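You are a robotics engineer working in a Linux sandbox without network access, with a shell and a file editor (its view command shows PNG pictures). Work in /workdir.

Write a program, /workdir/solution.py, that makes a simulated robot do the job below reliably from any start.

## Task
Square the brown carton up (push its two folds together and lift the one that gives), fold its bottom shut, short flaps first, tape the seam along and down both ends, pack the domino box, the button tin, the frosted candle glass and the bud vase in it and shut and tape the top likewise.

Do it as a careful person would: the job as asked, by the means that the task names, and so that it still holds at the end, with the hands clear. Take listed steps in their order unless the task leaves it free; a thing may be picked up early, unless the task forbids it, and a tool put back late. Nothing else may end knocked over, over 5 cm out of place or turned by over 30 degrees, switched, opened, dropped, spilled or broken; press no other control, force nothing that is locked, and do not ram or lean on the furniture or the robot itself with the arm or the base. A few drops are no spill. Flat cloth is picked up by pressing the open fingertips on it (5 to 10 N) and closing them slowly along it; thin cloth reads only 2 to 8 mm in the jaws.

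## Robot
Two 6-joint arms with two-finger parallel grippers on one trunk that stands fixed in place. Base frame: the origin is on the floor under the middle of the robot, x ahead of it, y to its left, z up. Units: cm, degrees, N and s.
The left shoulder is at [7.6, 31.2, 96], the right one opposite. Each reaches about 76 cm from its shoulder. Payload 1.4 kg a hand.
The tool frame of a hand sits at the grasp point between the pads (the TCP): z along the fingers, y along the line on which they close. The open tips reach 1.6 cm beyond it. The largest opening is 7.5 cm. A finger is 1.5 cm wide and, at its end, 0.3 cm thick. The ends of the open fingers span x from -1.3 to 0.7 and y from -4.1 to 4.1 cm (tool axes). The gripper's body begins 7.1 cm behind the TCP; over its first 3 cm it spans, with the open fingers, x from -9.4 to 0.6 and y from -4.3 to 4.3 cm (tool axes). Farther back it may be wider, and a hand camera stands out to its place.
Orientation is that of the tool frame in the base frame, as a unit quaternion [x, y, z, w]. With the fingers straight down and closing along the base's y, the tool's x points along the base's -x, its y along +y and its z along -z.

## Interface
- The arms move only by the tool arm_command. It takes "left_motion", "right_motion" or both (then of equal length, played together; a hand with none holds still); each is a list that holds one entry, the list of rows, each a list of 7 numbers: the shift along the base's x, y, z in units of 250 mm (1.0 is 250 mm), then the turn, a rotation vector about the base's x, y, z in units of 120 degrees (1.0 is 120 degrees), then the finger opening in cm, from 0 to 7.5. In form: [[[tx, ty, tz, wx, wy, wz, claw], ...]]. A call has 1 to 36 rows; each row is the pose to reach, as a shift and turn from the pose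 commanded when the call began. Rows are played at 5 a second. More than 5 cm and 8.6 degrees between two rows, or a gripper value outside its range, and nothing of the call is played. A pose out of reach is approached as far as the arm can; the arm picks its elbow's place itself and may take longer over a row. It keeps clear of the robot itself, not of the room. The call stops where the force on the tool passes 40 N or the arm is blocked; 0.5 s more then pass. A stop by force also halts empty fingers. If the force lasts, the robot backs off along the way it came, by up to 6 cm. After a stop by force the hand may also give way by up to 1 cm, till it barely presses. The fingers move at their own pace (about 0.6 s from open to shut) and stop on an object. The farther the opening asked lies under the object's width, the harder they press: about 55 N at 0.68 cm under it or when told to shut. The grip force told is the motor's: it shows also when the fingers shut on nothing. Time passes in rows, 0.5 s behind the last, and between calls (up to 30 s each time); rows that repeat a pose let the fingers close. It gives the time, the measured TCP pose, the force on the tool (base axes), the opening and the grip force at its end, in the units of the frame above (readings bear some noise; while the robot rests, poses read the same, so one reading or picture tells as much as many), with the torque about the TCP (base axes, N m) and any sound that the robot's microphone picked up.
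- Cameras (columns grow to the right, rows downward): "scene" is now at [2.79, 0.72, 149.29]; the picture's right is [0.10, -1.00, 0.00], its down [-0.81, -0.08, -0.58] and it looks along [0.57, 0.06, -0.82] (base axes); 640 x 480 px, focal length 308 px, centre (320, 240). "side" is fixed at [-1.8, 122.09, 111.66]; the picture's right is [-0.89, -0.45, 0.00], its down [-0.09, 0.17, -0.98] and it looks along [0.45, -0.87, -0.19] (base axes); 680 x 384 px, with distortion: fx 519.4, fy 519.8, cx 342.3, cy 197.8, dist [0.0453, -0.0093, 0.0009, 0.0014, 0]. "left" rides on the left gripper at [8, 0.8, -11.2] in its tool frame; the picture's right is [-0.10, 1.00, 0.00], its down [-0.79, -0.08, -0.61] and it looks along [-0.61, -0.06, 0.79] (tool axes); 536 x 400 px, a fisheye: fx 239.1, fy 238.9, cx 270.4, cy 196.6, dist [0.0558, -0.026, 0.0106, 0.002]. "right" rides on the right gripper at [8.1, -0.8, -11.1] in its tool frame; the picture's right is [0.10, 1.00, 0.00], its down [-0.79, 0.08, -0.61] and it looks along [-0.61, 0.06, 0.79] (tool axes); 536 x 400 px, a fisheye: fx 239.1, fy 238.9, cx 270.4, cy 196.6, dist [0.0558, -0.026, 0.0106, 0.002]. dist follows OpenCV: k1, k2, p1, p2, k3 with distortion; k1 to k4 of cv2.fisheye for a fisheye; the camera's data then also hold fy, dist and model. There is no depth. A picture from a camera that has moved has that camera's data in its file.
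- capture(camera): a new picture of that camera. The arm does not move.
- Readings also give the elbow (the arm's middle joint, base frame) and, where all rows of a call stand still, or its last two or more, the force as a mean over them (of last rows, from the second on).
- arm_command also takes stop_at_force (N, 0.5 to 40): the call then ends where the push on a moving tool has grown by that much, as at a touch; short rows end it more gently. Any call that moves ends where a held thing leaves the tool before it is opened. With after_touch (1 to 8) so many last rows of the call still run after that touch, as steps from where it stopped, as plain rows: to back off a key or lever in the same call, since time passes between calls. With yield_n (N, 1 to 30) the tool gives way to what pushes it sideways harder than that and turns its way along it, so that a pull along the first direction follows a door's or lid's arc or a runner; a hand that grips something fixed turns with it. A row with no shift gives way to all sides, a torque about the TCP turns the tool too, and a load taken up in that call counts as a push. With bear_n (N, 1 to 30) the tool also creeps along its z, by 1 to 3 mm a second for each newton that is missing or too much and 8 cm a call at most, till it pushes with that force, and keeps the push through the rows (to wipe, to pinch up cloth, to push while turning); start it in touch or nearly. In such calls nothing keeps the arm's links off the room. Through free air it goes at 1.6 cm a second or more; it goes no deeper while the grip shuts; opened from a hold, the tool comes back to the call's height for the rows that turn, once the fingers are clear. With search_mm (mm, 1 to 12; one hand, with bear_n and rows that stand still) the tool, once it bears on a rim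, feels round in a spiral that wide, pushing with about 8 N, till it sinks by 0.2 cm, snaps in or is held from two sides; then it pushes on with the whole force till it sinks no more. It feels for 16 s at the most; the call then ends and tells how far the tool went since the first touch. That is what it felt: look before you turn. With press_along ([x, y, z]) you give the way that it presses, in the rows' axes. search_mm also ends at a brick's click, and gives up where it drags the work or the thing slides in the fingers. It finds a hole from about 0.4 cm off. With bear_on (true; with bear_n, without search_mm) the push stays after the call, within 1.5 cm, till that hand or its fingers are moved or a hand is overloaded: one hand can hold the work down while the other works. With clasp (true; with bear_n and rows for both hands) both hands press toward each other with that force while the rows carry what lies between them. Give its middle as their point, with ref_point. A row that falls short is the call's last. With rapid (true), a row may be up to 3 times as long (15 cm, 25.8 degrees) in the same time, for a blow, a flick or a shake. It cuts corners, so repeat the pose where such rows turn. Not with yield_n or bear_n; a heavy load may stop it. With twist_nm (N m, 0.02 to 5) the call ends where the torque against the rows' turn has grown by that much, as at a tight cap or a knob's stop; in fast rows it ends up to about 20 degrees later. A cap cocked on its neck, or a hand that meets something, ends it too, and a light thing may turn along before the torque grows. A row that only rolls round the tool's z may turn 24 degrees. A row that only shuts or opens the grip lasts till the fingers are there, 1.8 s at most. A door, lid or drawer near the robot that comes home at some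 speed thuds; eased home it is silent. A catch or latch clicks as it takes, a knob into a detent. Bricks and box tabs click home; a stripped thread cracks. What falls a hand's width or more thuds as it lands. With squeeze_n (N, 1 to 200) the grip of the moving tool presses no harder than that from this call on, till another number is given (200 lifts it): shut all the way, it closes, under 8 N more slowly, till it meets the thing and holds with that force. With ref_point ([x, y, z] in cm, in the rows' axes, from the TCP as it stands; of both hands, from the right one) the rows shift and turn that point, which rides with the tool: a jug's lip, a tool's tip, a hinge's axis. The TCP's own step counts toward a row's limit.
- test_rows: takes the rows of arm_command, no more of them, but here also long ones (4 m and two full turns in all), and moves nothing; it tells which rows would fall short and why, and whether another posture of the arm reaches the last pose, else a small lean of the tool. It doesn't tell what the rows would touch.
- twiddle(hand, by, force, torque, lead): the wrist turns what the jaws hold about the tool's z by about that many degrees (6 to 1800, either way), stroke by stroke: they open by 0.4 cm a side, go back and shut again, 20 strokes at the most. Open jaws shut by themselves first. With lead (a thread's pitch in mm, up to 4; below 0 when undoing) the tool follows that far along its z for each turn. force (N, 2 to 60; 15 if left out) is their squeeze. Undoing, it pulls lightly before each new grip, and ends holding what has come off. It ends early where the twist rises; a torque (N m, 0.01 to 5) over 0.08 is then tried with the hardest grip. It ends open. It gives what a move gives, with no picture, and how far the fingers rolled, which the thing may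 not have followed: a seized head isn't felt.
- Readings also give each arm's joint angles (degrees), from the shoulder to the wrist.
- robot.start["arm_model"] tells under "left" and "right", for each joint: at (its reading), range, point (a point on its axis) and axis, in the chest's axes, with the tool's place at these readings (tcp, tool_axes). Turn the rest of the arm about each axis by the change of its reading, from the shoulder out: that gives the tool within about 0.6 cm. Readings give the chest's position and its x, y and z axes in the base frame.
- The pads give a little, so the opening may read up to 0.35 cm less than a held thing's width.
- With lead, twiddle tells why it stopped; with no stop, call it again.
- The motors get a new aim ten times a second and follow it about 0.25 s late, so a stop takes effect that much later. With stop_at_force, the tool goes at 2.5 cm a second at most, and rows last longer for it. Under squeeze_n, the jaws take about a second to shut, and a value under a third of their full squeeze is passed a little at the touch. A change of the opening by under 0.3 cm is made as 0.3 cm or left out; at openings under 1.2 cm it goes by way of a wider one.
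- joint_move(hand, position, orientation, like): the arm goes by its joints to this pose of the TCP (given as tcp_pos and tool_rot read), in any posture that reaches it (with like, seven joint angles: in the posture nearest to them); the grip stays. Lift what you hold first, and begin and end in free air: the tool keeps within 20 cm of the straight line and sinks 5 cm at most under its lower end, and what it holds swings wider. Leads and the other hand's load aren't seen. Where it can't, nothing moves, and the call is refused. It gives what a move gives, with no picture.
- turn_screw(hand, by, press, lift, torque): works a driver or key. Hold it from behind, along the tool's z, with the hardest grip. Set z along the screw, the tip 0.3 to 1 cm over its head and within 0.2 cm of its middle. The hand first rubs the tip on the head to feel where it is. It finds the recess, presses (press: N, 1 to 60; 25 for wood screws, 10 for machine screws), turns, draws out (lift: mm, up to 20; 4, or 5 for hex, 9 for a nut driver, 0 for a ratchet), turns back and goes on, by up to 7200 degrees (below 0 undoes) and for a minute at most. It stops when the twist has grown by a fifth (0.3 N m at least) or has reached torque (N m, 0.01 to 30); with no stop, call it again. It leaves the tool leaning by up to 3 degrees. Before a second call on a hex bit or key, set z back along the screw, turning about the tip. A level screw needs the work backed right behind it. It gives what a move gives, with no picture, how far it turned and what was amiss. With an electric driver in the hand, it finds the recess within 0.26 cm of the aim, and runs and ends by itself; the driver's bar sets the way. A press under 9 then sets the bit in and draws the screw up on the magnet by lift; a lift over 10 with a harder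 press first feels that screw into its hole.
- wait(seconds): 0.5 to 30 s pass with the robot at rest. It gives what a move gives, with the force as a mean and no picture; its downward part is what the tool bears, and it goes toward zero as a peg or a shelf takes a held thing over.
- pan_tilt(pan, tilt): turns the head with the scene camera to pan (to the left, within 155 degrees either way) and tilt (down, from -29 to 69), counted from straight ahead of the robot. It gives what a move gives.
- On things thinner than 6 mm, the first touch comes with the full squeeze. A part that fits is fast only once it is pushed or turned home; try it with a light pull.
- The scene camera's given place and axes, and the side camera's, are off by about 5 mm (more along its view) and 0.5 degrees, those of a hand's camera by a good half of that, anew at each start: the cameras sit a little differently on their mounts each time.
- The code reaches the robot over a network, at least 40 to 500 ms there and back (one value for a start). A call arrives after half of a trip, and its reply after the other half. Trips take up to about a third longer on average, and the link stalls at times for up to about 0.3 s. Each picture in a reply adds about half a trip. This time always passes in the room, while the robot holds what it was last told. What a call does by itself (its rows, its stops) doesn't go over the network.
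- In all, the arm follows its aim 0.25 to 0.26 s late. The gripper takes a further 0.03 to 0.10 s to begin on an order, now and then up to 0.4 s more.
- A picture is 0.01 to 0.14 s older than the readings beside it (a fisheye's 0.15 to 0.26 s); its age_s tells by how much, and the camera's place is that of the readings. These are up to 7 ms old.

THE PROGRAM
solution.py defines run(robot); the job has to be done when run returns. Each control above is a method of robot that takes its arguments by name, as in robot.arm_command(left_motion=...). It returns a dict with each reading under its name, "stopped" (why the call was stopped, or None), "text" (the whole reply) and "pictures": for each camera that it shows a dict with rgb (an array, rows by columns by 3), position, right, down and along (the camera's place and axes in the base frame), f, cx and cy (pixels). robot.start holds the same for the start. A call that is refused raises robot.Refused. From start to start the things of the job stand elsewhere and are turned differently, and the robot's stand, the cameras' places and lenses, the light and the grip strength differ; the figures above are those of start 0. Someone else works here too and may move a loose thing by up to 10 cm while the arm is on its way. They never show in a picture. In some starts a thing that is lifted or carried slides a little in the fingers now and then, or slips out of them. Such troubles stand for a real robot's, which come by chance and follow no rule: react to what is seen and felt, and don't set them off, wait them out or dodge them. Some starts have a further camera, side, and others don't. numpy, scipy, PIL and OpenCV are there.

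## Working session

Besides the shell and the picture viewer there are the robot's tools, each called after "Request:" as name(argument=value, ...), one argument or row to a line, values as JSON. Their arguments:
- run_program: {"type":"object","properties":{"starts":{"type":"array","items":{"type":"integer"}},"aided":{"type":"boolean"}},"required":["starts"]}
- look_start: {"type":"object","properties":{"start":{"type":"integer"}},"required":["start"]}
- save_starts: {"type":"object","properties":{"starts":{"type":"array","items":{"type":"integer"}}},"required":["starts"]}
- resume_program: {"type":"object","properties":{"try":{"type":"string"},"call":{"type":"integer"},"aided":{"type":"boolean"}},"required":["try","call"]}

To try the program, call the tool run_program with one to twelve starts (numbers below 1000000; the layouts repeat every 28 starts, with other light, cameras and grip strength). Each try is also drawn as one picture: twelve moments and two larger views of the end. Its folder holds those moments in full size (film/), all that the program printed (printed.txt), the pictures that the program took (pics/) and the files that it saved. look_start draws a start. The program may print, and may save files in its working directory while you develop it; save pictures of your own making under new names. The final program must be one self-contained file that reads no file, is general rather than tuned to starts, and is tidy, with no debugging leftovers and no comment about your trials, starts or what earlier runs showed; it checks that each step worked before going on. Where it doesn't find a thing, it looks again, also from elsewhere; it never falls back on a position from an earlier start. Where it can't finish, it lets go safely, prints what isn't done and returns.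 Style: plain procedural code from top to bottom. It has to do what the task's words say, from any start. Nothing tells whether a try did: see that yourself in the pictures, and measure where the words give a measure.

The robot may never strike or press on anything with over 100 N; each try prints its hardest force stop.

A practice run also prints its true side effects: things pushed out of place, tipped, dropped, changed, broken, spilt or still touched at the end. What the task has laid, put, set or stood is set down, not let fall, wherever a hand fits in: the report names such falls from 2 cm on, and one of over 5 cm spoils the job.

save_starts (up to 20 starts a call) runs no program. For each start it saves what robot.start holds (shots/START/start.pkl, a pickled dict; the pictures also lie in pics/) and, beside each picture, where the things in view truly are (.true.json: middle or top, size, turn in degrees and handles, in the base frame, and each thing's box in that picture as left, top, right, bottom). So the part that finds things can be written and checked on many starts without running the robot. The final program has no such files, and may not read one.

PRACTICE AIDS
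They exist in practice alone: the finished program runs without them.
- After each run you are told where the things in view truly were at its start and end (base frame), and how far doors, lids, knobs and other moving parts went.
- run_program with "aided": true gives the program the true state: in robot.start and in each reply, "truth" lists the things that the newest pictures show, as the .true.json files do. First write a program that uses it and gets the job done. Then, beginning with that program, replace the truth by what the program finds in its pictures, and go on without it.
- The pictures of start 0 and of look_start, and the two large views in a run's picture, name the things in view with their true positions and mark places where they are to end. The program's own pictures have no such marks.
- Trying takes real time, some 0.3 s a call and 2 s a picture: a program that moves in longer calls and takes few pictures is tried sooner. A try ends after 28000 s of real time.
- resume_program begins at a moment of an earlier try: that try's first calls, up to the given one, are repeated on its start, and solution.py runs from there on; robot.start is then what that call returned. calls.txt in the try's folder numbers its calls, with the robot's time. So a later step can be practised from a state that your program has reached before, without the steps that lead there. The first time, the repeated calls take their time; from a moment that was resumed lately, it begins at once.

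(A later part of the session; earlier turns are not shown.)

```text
truly, parts that move: brown carton left bottom flap turns from 90 (shut) to 0 (open) degrees: 0 at the start, 0 to 170.9 on the way, 89.7 at the end; brown carton left wall turns from 90 (shut) to 0 (open) degrees: 2 at the start, 2 to 129.6 on the way, 88.6 at the end; brown carton back bottom flap turns from 90 (shut) to 0 (open) degrees: 0 at the start, -5.3 to 90.3 on the way, 90 at the end; brown carton front bottom flap turns from 90 (shut) to 0 (open) degrees: 0 at the start, -7.2 to 90.3 on the way, 90 at the end; brown carton left top flap turns from 90 (shut) to 0 (open) degrees: 0 at the start, -5.6 to 138.5 on the way, 90 at the end; brown carton back wall turns from 90 (shut) to 0 (open) degrees: 178 at the start, 50.4 to 178 on the way, 91.4 at the end; brown carton front top flap turns from 90 (shut) to 0 (open) degrees: 0 at the start, -9.6 to 90.3 on the way, 90.3 at the end; brown carton back top flap turns from 90 (shut) to 0 (open) degrees: 0 at the start, -1.3 to 90.3 on the way, 90.3 at the end

start 231: the program ran to its end; ended at 1345 s after 752 calls; force stops 0; side effects: none; picture: runs/142_start231/film.png
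truly, at the start (base frame, cm): brown carton middle [48.5, -1.9, 74.2], turned -95.0 degrees; domino box middle [53.7, 20.5, 75.7], turned -93.0 degrees; brown carton inside top [44.1, -1.5, 81.8], turned -95.0 degrees; button tin middle [70.5, 0.8, 75.7], turned 29.0 degrees; frosted candle glass middle [43.0, -36.8, 77.2], turned 110.0 degrees; bud vase middle [72.8, -19.4, 77.6], turned -68.0 degrees; brown carton back bottom flap middle [38.4, -16.1, 75.1], turned to 0.0 degrees (shut 90.0, open 0.0); brown carton left bottom flap middle [40.3, 2.3, 74.8], turned to 0.0 degrees (shut 90.0, open 0.0); brown carton back wall middle [47.3, -16.8, 75.1], turned to 178.0 degrees (shut 90.0, open 0.0); tall shaker middle [46.5, 16.0, 78.7], turned -81.0 degrees; brown carton front bottom flap middle [39.6, -1.2, 74.2], turned to 0.0 degrees (shut 90.0, open 0.0); brown carton left wall middle [48.8, 1.6, 74.8], turned to 2.0 degrees (shut 90.0, open 0.0); short shaker middle [42.5, 30.0, 76.7], turned -101.0 degrees; brown carton back top flap middle [56.1, -17.5, 75.1], turned to 0.0 degrees (shut 90.0, open 0.0); brown carton front top flap middle [57.4, -2.6, 74.2], turned to 0.0 degrees (shut 90.0, open 0.0); brown carton left top flap middle [57.2, 0.9, 74.8], turned to 0.0 degrees (shut 90.0, open 0.0)
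truly, at the end (base frame, cm): brown carton middle [45.8, -11.1, 79.2], turned 167.0 degrees; domino box middle [50.1, -1.0, 76.3], turned -13.0 degrees; brown carton inside top [47.5, -3.6, 74.8], turned 167.0 degrees; button tin middle [47.4, -7.2, 77.1], turned -8.0 degrees; frosted candle glass middle [39.1, -4.6, 77.9], turned -152.0 degrees; bud vase middle [40.0, 2.9, 78.3], turned 29.0 degrees; short shaker middle [42.5, 30.0, 76.7], turned -101.0 degrees; tall shaker middle [46.2, 16.8, 78.7], turned -84.0 degrees; red tape gun middle [54.9, -50.6, 76.9], turned 5.0 degrees; brown carton front top flap middle [46.7, -7.3, 84.3], turned to 90.3 degrees (shut 90.0, open 0.0)
truly, parts that move: brown carton back bottom flap turns from 90 (shut) to 0 (open) degrees: 0 at the start, -6 to 90.4 on the way, 90 at the end; brown carton left bottom flap turns from 90 (shut) to 0 (open) degrees: 0 at the start, 0 to 171.2 on the way, 89.7 at the end; brown carton back wall turns from 90 (shut) to 0 (open) degrees: 178 at the start, 50.2 to 178 on the way, 91.3 at the end; brown carton front bottom flap turns from 90 (shut) to 0 (open) degrees: 0 at the start, -8.4 to 90.3 on the way, 90 at the end; brown carton left wall turns from 90 (shut) to 0 (open) degrees: 2 at the start, 2 to 129.8 on the way, 88.7 at the end; brown carton back top flap turns from 90 (shut) to 0 (open) degrees: 0 at the start, -1.1 to 90.3 on the way, 90.3 at the end; brown carton front top flap turns from 90 (shut) to 0 (open) degrees: 0 at the start, -6.3 to 90.3 on the way, 90.3 at the end; brown carton left top flap turns from 90 (shut) to 0 (open) degrees: 0 at the start, -5.5 to 119.8 on the way, 90 at the end
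pack t=826: the button tin is not where it was

start 233: the program ran to its end; ended at 1270 s after 697 calls; force stops 0; side effects: none; picture: runs/142_start233/film.png
truly, at the start (base frame, cm): brown carton middle [43.9, 5.3, 74.2], turned -82.0 degrees; domino box middle [63.1, 34.8, 75.7], turned -136.0 degrees; brown carton inside top [39.5, 4.7, 81.8], turned -82.0 degrees; button tin middle [67.3, 9.0, 75.7], turned 12.0 degrees; frosted candle glass middle [65.8, -6.9, 77.2], turned 120.0 degrees; bud vase middle [49.0, -24.7, 77.6], turned -51.0 degrees; brown carton left bottom flap middle [35.0, 7.6, 74.8], turned to 0.0 degrees (shut 90.0, open 0.0); tall shaker middle [41.5, 26.0, 78.7], turned -81.0 degrees; brown carton front bottom flap middle [35.1, 4.1, 74.2], turned to 0.0 degrees (shut 90.0, open 0.0); brown carton left wall middle [43.4, 8.8, 74.8], turned to 2.0 degrees (shut 90.0, open 0.0); brown carton back bottom flap middle [37.1, -10.8, 75.1], turned to 0.0 degrees (shut 90.0, open 0.0); brown carton left top flap middle [51.8, 9.9, 74.8], turned to 0.0 degrees (shut 90.0, open 0.0); brown carton back wall middle [45.9, -9.6, 75.1], turned to 178.0 degrees (shut 90.0, open 0.0); brown carton front top flap middle [52.7, 6.5, 74.2], turned to 0.0 degrees (shut 90.0, open 0.0); short shaker middle [37.5, 40.0, 76.7], turned -101.0 degrees; brown carton back top flap middle [54.7, -8.3, 75.1], turned to 0.0 degrees (shut 90.0, open 0.0)
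truly, at the end (base frame, cm): brown carton middle [41.3, -5.0, 79.2], turned 167.0 degrees; domino box middle [45.5, 5.8, 76.3], turned 168.0 degrees; brown carton inside top [43.1, 2.5, 74.8], turned 167.0 degrees; button tin middle [43.3, -0.8, 76.3], turned -12.0 degrees; frosted candle glass middle [35.1, 1.1, 77.9], turned -118.0 degrees; bud vase middle [35.5, 9.2, 78.3], turned 32.0 degrees; short shaker middle [37.5, 40.0, 76.7], turned -101.0 degrees; tall shaker middle [41.5, 26.0, 78.7], turned -81.0 degrees; red tape gun middle [49.5, -40.7, 76.9], turned 6.0 degrees; brown carton back top flap middle [43.6, 6.4, 84.3], turned to 90.3 degrees (shut 90.0, open 0.0); brown carton right top flap middle [35.8, 4.3, 83.9], turned to 90.0 degrees (shut 90.0, open 0.0); brown carton back wall middle [44.5, 10.1, 79.2], turned to 91.4 degrees (shut 90.0, open 0.0)
truly, parts that move: brown carton left bottom flap turns from 90 (shut) to 0 (open) degrees: 0 at the start, 0 to 170.4 on the way, 89.7 at the end; brown carton front bottom flap turns from 90 (shut) to 0 (open) degrees: 0 at the start, -6.4 to 90.3 on the way, 90 at the end; brown carton left wall turns from 90 (shut) to 0 (open) degrees: 2 at the start, 2 to 126.2 on the way, 88.6 at the end; brown carton back bottom flap turns from 90 (shut) to 0 (open) degrees: 0 at the start, -7.2 to 90.3 on the way, 90 at the end; brown carton left top flap turns from 90 (shut) to 0 (open) degrees: 0 at the start, -5.6 to 138 on the way, 90 at the end; brown carton back wall turns from 90 (shut) to 0 (open) degrees: 178 at the start, 53.8 to 178 on the way, 91.4 at the end; brown carton front top flap turns from 90 (shut) to 0 (open) degrees: 0 at the start, -9.7 to 90.3 on the way, 90.3 at the end; brown carton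 back top flap turns from 90 (shut) to 0 (open) degrees: 0 at the start, -0.7 to 90.3 on the way, 90.3 at the end
pack t=810: the button tin is not where it was

start 235: the program ran to its end; ended at 1420 s after 736 calls; force stops 0; side effects: none; picture: runs/142_start235/film.png
truly, at the start (base frame, cm): domino box middle [62.5, 42.6, 75.7], turned -31.0 degrees; brown carton inside top [40.0, 5.5, 81.8], turned -90.0 degrees; button tin middle [64.8, 2.6, 75.7], turned 48.0 degrees; frosted candle glass middle [64.9, -15.9, 77.2], turned -169.0 degrees; bud vase middle [55.8, -23.1, 77.6], turned -168.0 degrees; tall shaker middle [41.5, 26.0, 78.7], turned -81.0 degrees; brown carton left bottom flap middle [36.0, 9.0, 74.8], turned to 0.0 degrees (shut 90.0, open 0.0); brown carton front bottom flap middle [35.6, 5.5, 74.2], turned to 0.0 degrees (shut 90.0, open 0.0); brown carton left wall middle [44.5, 9.0, 74.8], turned to 2.0 degrees (shut 90.0, open 0.0); short shaker middle [37.5, 40.0, 76.7], turned -101.0 degrees; red tape gun middle [49.9, -40.8, 76.9], turned 6.0 degrees; brown carton left top flap middle [53.0, 9.0, 74.8], turned to 0.0 degrees (shut 90.0, open 0.0); brown carton back bottom flap middle [35.6, -9.5, 75.1], turned to 0.0 degrees (shut 90.0, open 0.0); brown carton front top flap middle [53.4, 5.5, 74.2], turned to 0.0 degrees (shut 90.0, open 0.0); brown carton back wall middle [44.5, -9.5, 75.1], turned to 178.0 degrees (shut 90.0, open 0.0); brown carton right bottom flap middle [36.0, -13.0, 74.4], turned to -0.0 degrees (shut 90.0, open 0.0)
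truly, at the end (base frame, cm): brown carton middle [41.8, -5.4, 79.2], turned 167.0 degrees; domino box middle [45.6, 5.3, 76.4], turned -7.0 degrees; brown carton inside top [43.5, 2.1, 74.8], turned 167.0 degrees; button tin middle [43.5, -1.4, 76.3], turned -11.0 degrees; frosted candle glass middle [35.5, 0.7, 77.9], turned -45.0 degrees; bud vase middle [35.9, 8.9, 78.3], turned -67.0 degrees; short shaker middle [37.5, 40.0, 76.7], turned -101.0 degrees; tall shaker middle [41.5, 26.0, 78.7], turned -81.0 degrees; red tape gun middle [51.1, -41.4, 76.9], turned 7.0 degrees; brown carton back top flap middle [44.0, 5.9, 84.3], turned to 90.3 degrees (shut 90.0, open 0.0); brown carton back wall middle [44.8, 9.7, 79.2], turned to 91.5 degrees (shut 90.0, open 0.0); brown carton right top flap middle [36.1, 3.8, 83.9], turned to 90.0 degrees (shut 90.0, open 0.0)
truly, parts that move: brown carton left bottom flap turns from 90 (shut) to 0 (open) degrees: 0 at the start, 0 to 169.5 on the way, 89.7 at the end; brown carton front bottom flap turns from 90 (shut) to 0 (open) degrees: 0 at the start, -5.5 to 90.4 on the way, 90 at the end; brown carton left wall turns from 90 (shut) to 0 (open) degrees: 2 at the start, 2 to 127.8 on the way, 88.5 at the end; brown carton left top flap turns from 90 (shut) to 0 (open) degrees: 0 at the start, -5.5 to 138.6 on the way, 90 at the end; brown carton back bottom flap turns from 90 (shut) to 0 (open) degrees: 0 at the start, -8 to 90.3 on the way, 90 at the end; brown carton front top flap turns from 90 (shut) to 0 (open) degrees: 0 at the start, -8.8 to 90.3 on the way, 90.3 at the end; brown carton back wall turns from 90 (shut) to 0 (open) degrees: 178 at the start, 52.2 to 178 on the way, 91.5 at the end; brown carton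 right bottom flap turns from 90 (shut) to 0 (open) degrees: -0 at the start, -0 to 161.9 on the way, 89.7 at the end

start 236: the program ran to its end; ended at 1294 s after 694 calls; force stops 0; side effects: none; picture: runs/142_start236/film.png
truly, at the start (base frame, cm): brown carton middle [47.5, -5.3, 74.2], turned -76.0 degrees; domino box middle [63.3, 32.9, 75.7], turned -40.0 degrees; brown carton inside top [43.2, -6.4, 81.8], turned -76.0 degrees; button tin middle [60.3, 17.9, 75.7], turned -137.0 degrees; frosted candle glass middle [71.1, -24.0, 77.2], turned -95.0 degrees; bud vase middle [70.8, -14.0, 77.6], turned -142.0 degrees; short shaker middle [42.5, 35.0, 76.7], turned -101.0 degrees; tall shaker middle [46.5, 21.0, 78.7], turned -81.0 degrees; brown carton back bottom flap middle [42.7, -22.0, 75.1], turned to 0.0 degrees (shut 90.0, open 0.0); red tape gun middle [54.9, -45.8, 76.9], turned 6.0 degrees
truly, at the end (base frame, cm): brown carton middle [43.8, -5.6, 79.2], turned 169.0 degrees; domino box middle [47.9, 5.3, 76.3], turned -11.0 degrees; brown carton inside top [45.3, 1.9, 74.8], turned 169.0 degrees; button tin middle [46.1, -1.5, 76.3], turned 169.0 degrees; frosted candle glass middle [36.9, 0.3, 77.9], turned 66.0 degrees; bud vase middle [37.7, 8.3, 78.3], turned 40.0 degrees; short shaker middle [42.5, 35.0, 76.7], turned -101.0 degrees; tall shaker middle [46.5, 21.0, 78.7], turned -81.0 degrees; red tape gun middle [55.5, -45.6, 76.9], turned 7.0 degrees
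truly, parts that move: brown carton back bottom flap turns from 90 (shut) to 0 (open) degrees: 0 at the start, -5.3 to 90.3 on the way, 90 at the end; brown carton back wall turns from 90 (shut) to 0 (open) degrees: 178 at the start, 53.9 to 178 on the way, 91.4 at the end; brown carton left wall turns from 90 (shut) to 0 (open) degrees: 2 at the start, 2 to 126.1 on the way, 88.6 at the end; brown carton left bottom flap turns from 90 (shut) to 0 (open) degrees: 0 at the start, 0 to 170.4 on the way, 89.7 at the end; brown carton left top flap turns from 90 (shut) to 0 (open) degrees: 0 at the start, -5.7 to 138.6 on the way, 90 at the end; brown carton front top flap turns from 90 (shut) to 0 (open) degrees: 0 at the start, -15.9 to 90.3 on the way, 90.3 at the end; brown carton front bottom flap turns from 90 (shut) to 0 (open) degrees: 0 at the start, -8.3 to 90.3 on the way, 90 at the end; brown carton back top flap turns from 90 (shut) to 0 (open) degrees: 0 at the start, -1 to 90.3 on the way, 90.3 at the end

start 237: the program ran to its end; ended at 1314 s after 753 calls; force stops 0; side effects: none; picture: runs/142_start237/film.png
truly, at the start (base frame, cm): brown carton middle [49.2, -6.9, 74.2], turned -101.0 degrees; domino box middle [63.2, 26.3, 75.7], turned -28.0 degrees; brown carton inside top [44.8, -6.1, 81.8], turned -101.0 degrees; button tin middle [68.8, 7.1, 75.7], turned -26.0 degrees; frosted candle glass middle [69.7, -9.1, 77.2], turned -125.0 degrees; bud vase middle [68.3, -19.2, 77.6], turned 23.0 degrees; brown carton back bottom flap middle [37.7, -20.0, 75.1], turned to 0.0 degrees (shut 90.0, open 0.0); tall shaker middle [46.5, 21.0, 78.7], turned -81.0 degrees; brown carton front bottom flap middle [40.5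, -5.2, 74.2], turned to 0.0 degrees (shut 90.0, open 0.0); brown carton left bottom flap middle [41.5, -1.9, 74.8], turned to 0.0 degrees (shut 90.0, open 0.0); brown carton back wall middle [46.4, -21.6, 75.1], turned to 178.0 degrees (shut 90.0, open 0.0); brown carton left wall middle [49.9, -3.5, 74.8], turned to 2.0 degrees (shut 90.0, open 0.0); short shaker middle [42.5, 35.0, 76.7], turned -101.0 degrees; brown carton back top flap middle [55.1, -23.3, 75.1], turned to 0.0 degrees (shut 90.0, open 0.0); brown carton front top flap middle [57.9, -8.6, 74.2], turned to 0.0 degrees (shut 90.0, open 0.0); brown carton left top flap middle [58.2, -5.0, 74.8], turned to 0.0 degrees (shut 90.0, open 0.0)
truly, at the end (base frame, cm): brown carton middle [43.7, -5.8, 79.2], turned 168.0 degrees; domino box middle [48.4, 5.3, 76.3], turned -11.0 degrees; brown carton inside top [45.3, 1.6, 74.8], turned 168.0 degrees; button tin middle [46.3, -1.9, 76.3], turned -9.0 degrees; frosted candle glass middle [37.2, 0.5, 77.9], turned -42.0 degrees; bud vase middle [37.8, 8.0, 78.3], turned 146.0 degrees; short shaker middle [42.5, 35.0, 76.7], turned -101.0 degrees; tall shaker middle [46.5, 21.0, 78.7], turned -81.0 degrees; red tape gun middle [54.1, -46.0, 76.9], turned 6.0 degrees; brown carton right top flap middle [38.0, 3.3, 83.9], turned to 90.0 degrees (shut 90.0, open 0.0); brown carton back top flap middle [45.9, 5.5, 84.3], turned to 90.3 degrees (shut 90.0, open 0.0); brown carton back wall middle [46.7, 9.2, 79.2], turned to 91.3 degrees (shut 90.0, open 0.0)
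truly, parts that move: brown carton back bottom flap turns from 90 (shut) to 0 (open) degrees: 0 at the start, -8.4 to 90.3 on the way, 90 at the end; brown carton front bottom flap turns from 90 (shut) to 0 (open) degrees: 0 at the start, -5.8 to 90.3 on the way, 90 at the end; brown carton left bottom flap turns from 90 (shut) to 0 (open) degrees: 0 at the start, 0 to 170.5 on the way, 89.7 at the end; brown carton back wall turns from 90 (shut) to 0 (open) degrees: 178 at the start, 52.4 to 178 on the way, 91.3 at the end; brown carton left wall turns from 90 (shut) to 0 (open) degrees: 2 at the start, 2 to 127.6 on the way, 88.7 at the end; brown carton back top flap turns from 90 (shut) to 0 (open) degrees: 0 at the start, -0.6 to 90.3 on the way, 90.3 at the end; brown carton front top flap turns from 90 (shut) to 0 (open) degrees: 0 at the start, -7 to 90.3 on the way, 90.3 at the end; brown carton left top flap turns from 90 (shut) to 0 (open) degrees: 0 at the start, -5.6 to 138.6 on the way, 90 at the end
seal t=555: the tape does not stick to the far end
```

```bash
cd /workdir && ls && diff -r src src_142 && echo same && grep -n "domino" runs/142_start227/log.txt | cut -c1-220 | head -60
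```

```text
__pycache__
build.py
c1.py
c10.py
c11.py
c12.py
c2.py
c3.out
c3.py
c4.py
c5.py
c6.py
c7.py
c8.py
c9.py
cal126.pkl
cal126fit.pkl
cross.py
dev
dj1.txt
dj2.txt
dry.py
dryjob.py
e1.py
e2.py
e3.py
e4.py
e_tmp.py
ed.py
ev.py
final.py
final_133.py
final_135.py
fitset.py
flap.py
hv.py
last.sh
lay.py
leaf.pkl
lg
mk.sh
mont.py
ns.py
packed.py
pf.sh
pics
py
q.py
roll.py
runs
rv.py
seeall.py
shots
slide.py
solution.py
src
src_100
src_102
src_105
src_107
src_112
src_113
src_118
src_121
src_125
src_126
src_127
src_129
src_131
src_133
src_135
src_142
stages.py
start0
t.py
t1.py
t10.py
t11.py
t12.py
t13.py
t14.py
t15.py
t16.py
t17.py
t18.py
t19.py
t1b.py
t1c.py
t2.py
t20.py
t21.py
t22.py
t23.py
t24.py
t25.py
t26.py
t27.py
t28.py
t29.py
t3.py
t30.py
t31.py
t32.py
t33.py
t34.py
t35.py
t36.py
t37.py
t4.py
t40.py
t41.py
t42.py
t43.py
t44.py
t45.py
t46.py
t47.py
t5.py
t6.py
t7.py
t8.py
t9.py
tl.py
unused.py
v
vw.py
zv.py
same
106:plan domino box ('left', (0, 42, -3.5, 0, 0), (array([61., 44.]), np.float64(14.281095735970823)))
110:hand sees domino box 6.6 [0.4 0.  0. ] 0.8 [ 0.1 -0.   0.1]
114:hand sees domino box 6.5 [0.4 0.  0. ] 0.8 [ 0.1 -0.   0.1]
117:width domino box 48.1
118:    domino box c=[55.8, 20.6, 75.7] y=-170.0 t=0
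126:lifted domino box 5091 5559 109.2
237:MARK 7 prepare domino box 168 t=295
726:MARK 17 pack domino box 414 t=738
737:hand sees domino box 6.3 [0.7 0.4 0. ] -0.8 [0.3 0.3 0.4]
742:hand sees domino box 6.7 [0.8 0.4 0. ] -2.2 [0.4 0.3 0.4]
745:width domino box 47.7
746:    domino box c=[62.0, 43.9, 75.7] y=-166.0 t=0
755:MARK 17 pack domino box 432 t=764
762:plan domino box ('left', (0, 42, 0, 0, 0), (array([61., 44.]), np.float64(14.281095735970823)))
766:hand sees domino box 2.0 [0.4 0.2 0. ] -1.5 [0.1 0.  0.2]
770:hand sees domino box 2.4 [0.4 0.4 0. ] 0.0 [0.  0.2 0.2]
773:width domino box 41.6
774:    domino box c=[62.3, 43.8, 79.5] y=-58.0 t=90
782:lifted domino box 10684 11983 112.2
791:MARK 17 pack domino box 457 t=805
801:hand sees domino box 3.1 [3.6 1.6 0. ] 60.0 [1.5 0.5 1.9]
804:either domino box (11.0, 5.0, 3.4) 9.0 9.6
807:Trouble: the domino box is not where it was
810:MARK 17 pack domino box 466 t=820
820:hand sees domino box 1.9 [2.4 1.9 0. ] 42.0 [1.  1.  1.5]
824:hand sees domino box 2.9 [3.4 1.6 0. ] 60.8 [1.4 0.5 1.8]
827:width domino box 0.0
828:    domino box c=[54.6, 40.1, 79.6] y=-173.0 t=87
831:either domino box (11.0, 5.0, 3.4) 4.6 3.7
834:Trouble: the domino box was missed
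837:MARK 17 pack domino box 480 t=842
847:hand sees domino box 3.4 [3.8 2.4 0. ] 61.5 [1.5 0.9 2.2]
850:either domino box (11.0, 5.0, 3.4) 6.2 9.8
853:Trouble: the domino box is not where it was
857:MARK 17 pack domino box 490 t=857
867:hand sees domino box 3.4 [1.  2.8 0. ] 42.0 [0.1 1.7 1.4]
871:hand sees domino box 3.4 [0.9 2.7 0. ] 42.0 [0.  1.6 1.3]
874:width domino box 0.0
875:    domino box c=[55.7, 39.3, 79.8] y=-173.0 t=71
878:either domino box (11.0, 3.4, 5.0) 4.2 4.7
881:Trouble: the domino box was missed
884:MARK 17 pack domino box 504 t=880
894:hand sees domino box 3.7 [2.1 1.3 0. ] 3.0 [1.  1.2 1.1]
898:hand sees domino box 3.5 [1.9 1.6 0. ] 3.0 [1.1 1.6 1. ]
901:width domino box 47.5
902:    domino box c=[61.3, 39.8, 75.7] y=-175.0 t=0
910:lifted domino box 11075 11112 100.3
913:    domino box c=[43.7, -6.9, 93.0] y=92.0 t=10
916:    domino box c=[46.8, -7.0, 80.4] y=93.0 t=12
919:    domino box c=[47.0, -7.2, 76.9] y=92.0 t=12
924:    domino box c=[47.1, -7.2, 76.4] y=88.0 t=4
926:MARK 17 pack domino box 528 t=920
```

```bash
cd /workdir && cat src/50_things.py
```

```text
# ---------------------------------------------------------------- the things to pack

def footprint(name):
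    """Balls that cover a thing's foot."""
    middle, axes, half = block_of(name)
    return np.array([(*(middle + f * (half[0] - half[1] + 0.6) * axes[:, 0])[:2], TABLE, half[1]) for f in (-1, 0, 1)])


def grasp_pose(name, place, hold):
    """The hand's pose for a hold (way round, lean, way beyond the middle, skew, slant) of a thing at a place."""
    (middle, turn), (way, lean, beyond, skew, slant) = place, hold
    along = rot(Z, turn + way) @ X
    p = vec(*middle[:2], TABLE + grip_for(name)['height'] + abs(slant) / 35) + beyond * along
    return p, rot(along, slant) @ leaning(rot(Z, skew) @ along, lean)


def around(name, later=False):
    """The blocks that stand around a thing: now, or later when its turn to be packed has come."""
    gone = ['carton', 'tape gun'] + list(THINGS)[:list(THINGS).index(name)] if later else []
    come = [(vec(*PLACES['packing'], TABLE), np.eye(3), vec(9, 12.5, 18)), block_of('tape gun', PLACES['gun ready'])] if later else []
    return [block for other in WORLD if other not in gone + [name] for block in blocks_of(other)] + come + [side_wall()]


def ease(hand, p, R, blocks, width=7.5):
    """How much room, in cm, a pose leaves to the joints' ends and to everything around."""
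    joints = min(room(hand, p, R), room(hand, p + 5 * Z, R) + 4) / 4
    if joints < 0.5:
        return joints - 5
    fist = hand_balls(hand, p, R, width)
    balls = np.vstack([fist, arm_balls(hand, p, R)])
    gaps = [gap_to_block(balls, *block) for block in blocks]
    return min(2.5, joints, *gaps, (balls[:, 2] - balls[:, 3]).min() - TABLE + 1, gap_to_trunk(fist))


def best_holds(hand, name, place, holds, blocks):
    """The holds that will do, each behind its worth and its hand, the best first."""
    rated = [(ease(hand, *grasp_pose(name, place, hold), blocks), hold) for hold in holds]
    return sorted(((gap - abs(hold[1] - 35) / 100 - abs(hold[2]) / 20 - abs(hold[3]) / 15 - abs(hold[4]) / 8, hand, hold)
                   for gap, hold in rated if gap > 1), reverse=True)


def packing_holds(name, later=False):
    thing, found = grip_for(name), []
    for hand, (beyond, _, _) in thing['hands'].items():
        turns = itertools.product(range(-90, 91, 10), [0]) if is_round(name) else itertools.product((0, 180), (0, -12, 12))
        found += best_holds(hand, name, WORLD[name], [(way, thing['lean'], beyond, skew, 0) for way, skew in turns], around(name, later))
    return sorted(found, reverse=True)


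def any_holds(hand, name, place, blocks):
    end = SIZE[name][0] / 2 - 2
    if is_round(name):
        holds = itertools.product(range(-90, 91, 15), (20, 35, 45, 52, 55, 58, 61), [0], [0], [0])
    else:
        holds = itertools.product((0, 180), (0, 15, 30, 42, 52), (0, -end, end), (0, -12, 12, -22, 22), (0, -14, 14))
    return best_holds(hand, name, place, holds, blocks)


def free_spots(name, zones):
    """Spots on the table that are clear of the zones and of all else, with their distance from the nearest."""
    blocks = zones + around(name) + [block_of('tape gun')]
    spots = []
    for x, y in itertools.product(np.arange(27, 70, 2.0), np.arange(-56, 57, 2.0)):
        ball = vec(x, y, TABLE + 0.5, SIZE[name][0] / 2)[None]
        gap = min(*(gap_to_block(ball, *block) for block in blocks), inside_table(ball[0]) - ball[0, 3] - 0.5)
        if gap > 1.4 and min(np.hypot(x - 6, y - 30), np.hypot(x - 6, y + 30)) < 63:
            spots.append((min(gap, 6) - 4 * (gap < 2), vec(x, y)))
    return spots


def plan_shift(name, zones, handy_only):
    """A hand, a hold and a new place for a thing; if may be, one where it can be taken for packing."""
    thing, plans = grip_for(name), []
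    spots, now, later = free_spots(name, zones), around(name), around(name, True)
    for hand in SIDE:
        holds, packer = any_holds(hand, name, WORLD[name], now), hand if hand in thing['hands'] else OTHER[hand]
        for (worth, _, hold), (gap, spot) in itertools.product(holds[:1] + holds[1:9:3], spots):
            outward = bearing(spot - vec(6, 30 * SIDE[packer]))
            for swivel in (0, -25, 25):
                place = (spot, outward + swivel - hold[0])
                there = ease(hand, *grasp_pose(name, place, (*hold[:3], 0, 0)), now)
                if there > 1.2:
                    handy = ease(packer, *grasp_pose(name, place, (hold[0], thing['lean'], thing['hands'][packer][0], 0, 0)), later)
                    far = np.linalg.norm(spot - WORLD[name][0][:2])
                    use = min(handy, 2) if handy > 1.5 else -np.linalg.norm(spot - vec(6, 30 * SIDE[packer])) / 3
                    if handy > 1.5 or not handy_only:
                        plans.append((worth + there + use + gap / 3 - far / 40 - abs(swivel) / 100, hand, hold, place))
    return max(plans, key=lambda plan: plan[0])[1:] if plans else None


def shift(name, zones, handy_only=False):
    """Puts a thing where it is out of the zones and handy. Tells whether there was a way to take hold of it."""
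    plan = plan_shift(name, zones, handy_only)
    print('plan', name, plan)
    if plan:
        hand, hold, place = plan
        take(hand, name, *grasp_pose(name, WORLD[name], hold))
        lift(hand, name)
        set_down(hand, *grasp_pose(name, place, (*hold[:3], 0, 0)))
        WORLD[name] = (place[0], 0 if is_round(name) else place[1])
        rest(hand)
    return bool(plan)


def plan_draw(name):
    """A hand, its axes (with an outer pad down), a spot and a way, to draw a flat thing to where it can be gripped.

    A box is pressed near its trailing side and not drawn far at a time, or it would tip over as the finger creeps."""
    (middle, turn), blocks, plans = WORLD[name], around(name), []
    top, B = vec(*middle[:2], TABLE + SIZE[name][2]), rot(Z, turn)
    for heading in range(75, 286, 15):
        for far in range(2, 25, 2):
            way = far * rot(Z, heading) @ X
            if min(gap_to_block(footprint(name) + vec(*way, 0), *block) for block in blocks) < 0.9:
                break
            holds = [any_holds(hand, name, (top + way, turn), blocks)[:1] for hand in SIDE] if far % 4 == 0 else []
            plans += [(worth - far / 8, way) for found in holds for worth, *_ in found]
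    for _, way in sorted(plans, key=lambda plan: -plan[0]):
        behind = 0 if name in TOPPLED else SIZE[name][1] / 2 - 0.7
        spot, poses = top - behind * B @ np.clip(2 * unit(way) @ B, -1, 1), []
        for hand, lean, roll in itertools.product(SIDE, (35, 45, 55), (-90, 90)):
            R = leaning(unit(top - vec(6, 30 * SIDE[hand], top[2])), lean) @ rot(Z, roll)
            poses.append((min(ease(hand, spot + f * way - 1.5 * R[:, 2], R, blocks, 0) for f in (0, 0.5, 1)) - lean / 200, hand, R))
        gap, hand, R = max(poses, key=lambda one: one[0])
        if gap > 1:
            return hand, R, spot, capped(way, 12)
    return None


def draw_nearer(name):
    """Presses on a flat thing that cannot be gripped where it lies, and slides it over the table."""
    plan = None if is_round(name) else plan_draw(name)
    print('draw', name, plan)
    if plan:
        hand, R, spot, way = plan

        def on(f, up, down=0.0):
            return tips_at(hand, spot + f * way + up * Z, R, 0, down * (0.4 * unit(way) * (f > 0) - Z))
        move(**{hand: swing(hand, hover(hand, *on(0, 0))) + [on(0, 7), on(0, 2)]})
        move(**{hand: on(0, 0, 4)}, speed=3)
        move(**{hand: [on(0.1, 0, 4), on(1, 0, 4)]}, speed=5)
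        move(**{hand: on(1, 1)}, speed=8)
        rise(hand, 0)
        rest(hand)
        WORLD[name] = (WORLD[name][0][:2] + way[:2], WORLD[name][1])
    return bool(plan)


def free_up(name, zones):
    """For a thing that no hand can grip: moves off its nearest neighbour, or else slides it to a better place."""
    middle = WORLD[name][0][:2]
    if any(any_holds(hand, name, WORLD[name], around(name)) for hand in SIDE):
        return False
    near = (vec(*middle, TABLE) - 3 * X, np.eye(3), vec(14, 14, 5))
    apart = sorted((np.linalg.norm(WORLD[other][0][:2] - middle), other) for other in THINGS if other in WORLD and other != name)
    return any(shift(other, zones + [near]) for far, other in apart if far < 13) or draw_nearer(name)


def put_in(hand, name, mid, A):
    """Sets the thing in the hand down in the carton, close to the wall; where it lands on something, closer still.

    The hand goes in and out through the middle of the opening."""
    thing = grip_for(name)
    _, across, along = thing['hands'][hand]
    closer = 1.2 * A @ unit(vec(across, along * is_round(name), 0))
    ahead, width = -SIDE[hand] * A[:, 1], opening(hand) + 0.9
    slant = rot(A[:, 1], -np.sign(across) * 12)
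    R = slant @ leaning(ahead, thing['lean'])
    p = vec(*mid[:2], TABLE + 1.15 + thing['height']) + A @ vec(across, along, 0)
    entry = vec(*mid[:2], p[2]) + (2.2 + thing['lean'] / 12) * ahead + 0.35 * across * A[:, 0]
    top = vec(*entry[:2], TABLE + 19.5 + thing['height'])
    move(**{hand: swing(hand, (top + 2 * Z, R, 0)) + [(top, R, 0)]}, speed=15)
    angles(); tell(name)
    move(**{hand: [(entry + 12 * Z, R, 0), (entry + 6 * Z, R, 0), (p + 4 * Z, R, 0)]}, speed=8)
    for _ in range(3):
        angles(); tell(name)
        move(**{hand: (p - 0.7 * Z, R, 0)}, speed=4)
        angles(); tell(name)
        if pose(hand)[0][2] < p[2] + (4 if has_toppled(name) else 1.7):
            break
        move(**{hand: [(p + 4.7 * Z, R, 0), (p + 4.7 * Z + closer, R, 0)]}, speed=6)
        p = p + closer
    else:
        move(**{hand: [(entry + 7 * Z, R, 0), (top, R, 0)]}, speed=8)
        raise Trouble(f'the {name} does not go down to the bottom of the carton')
    del WORLD[name]
    PACKED.append(name)
    let_go(hand, width)
    move(**{hand: [(p + 3.5 * slant[:, 2], R, width), (entry + 7 * Z, R, width), (top, R, width)]}, speed=8)
    angles(); tell(name)
```

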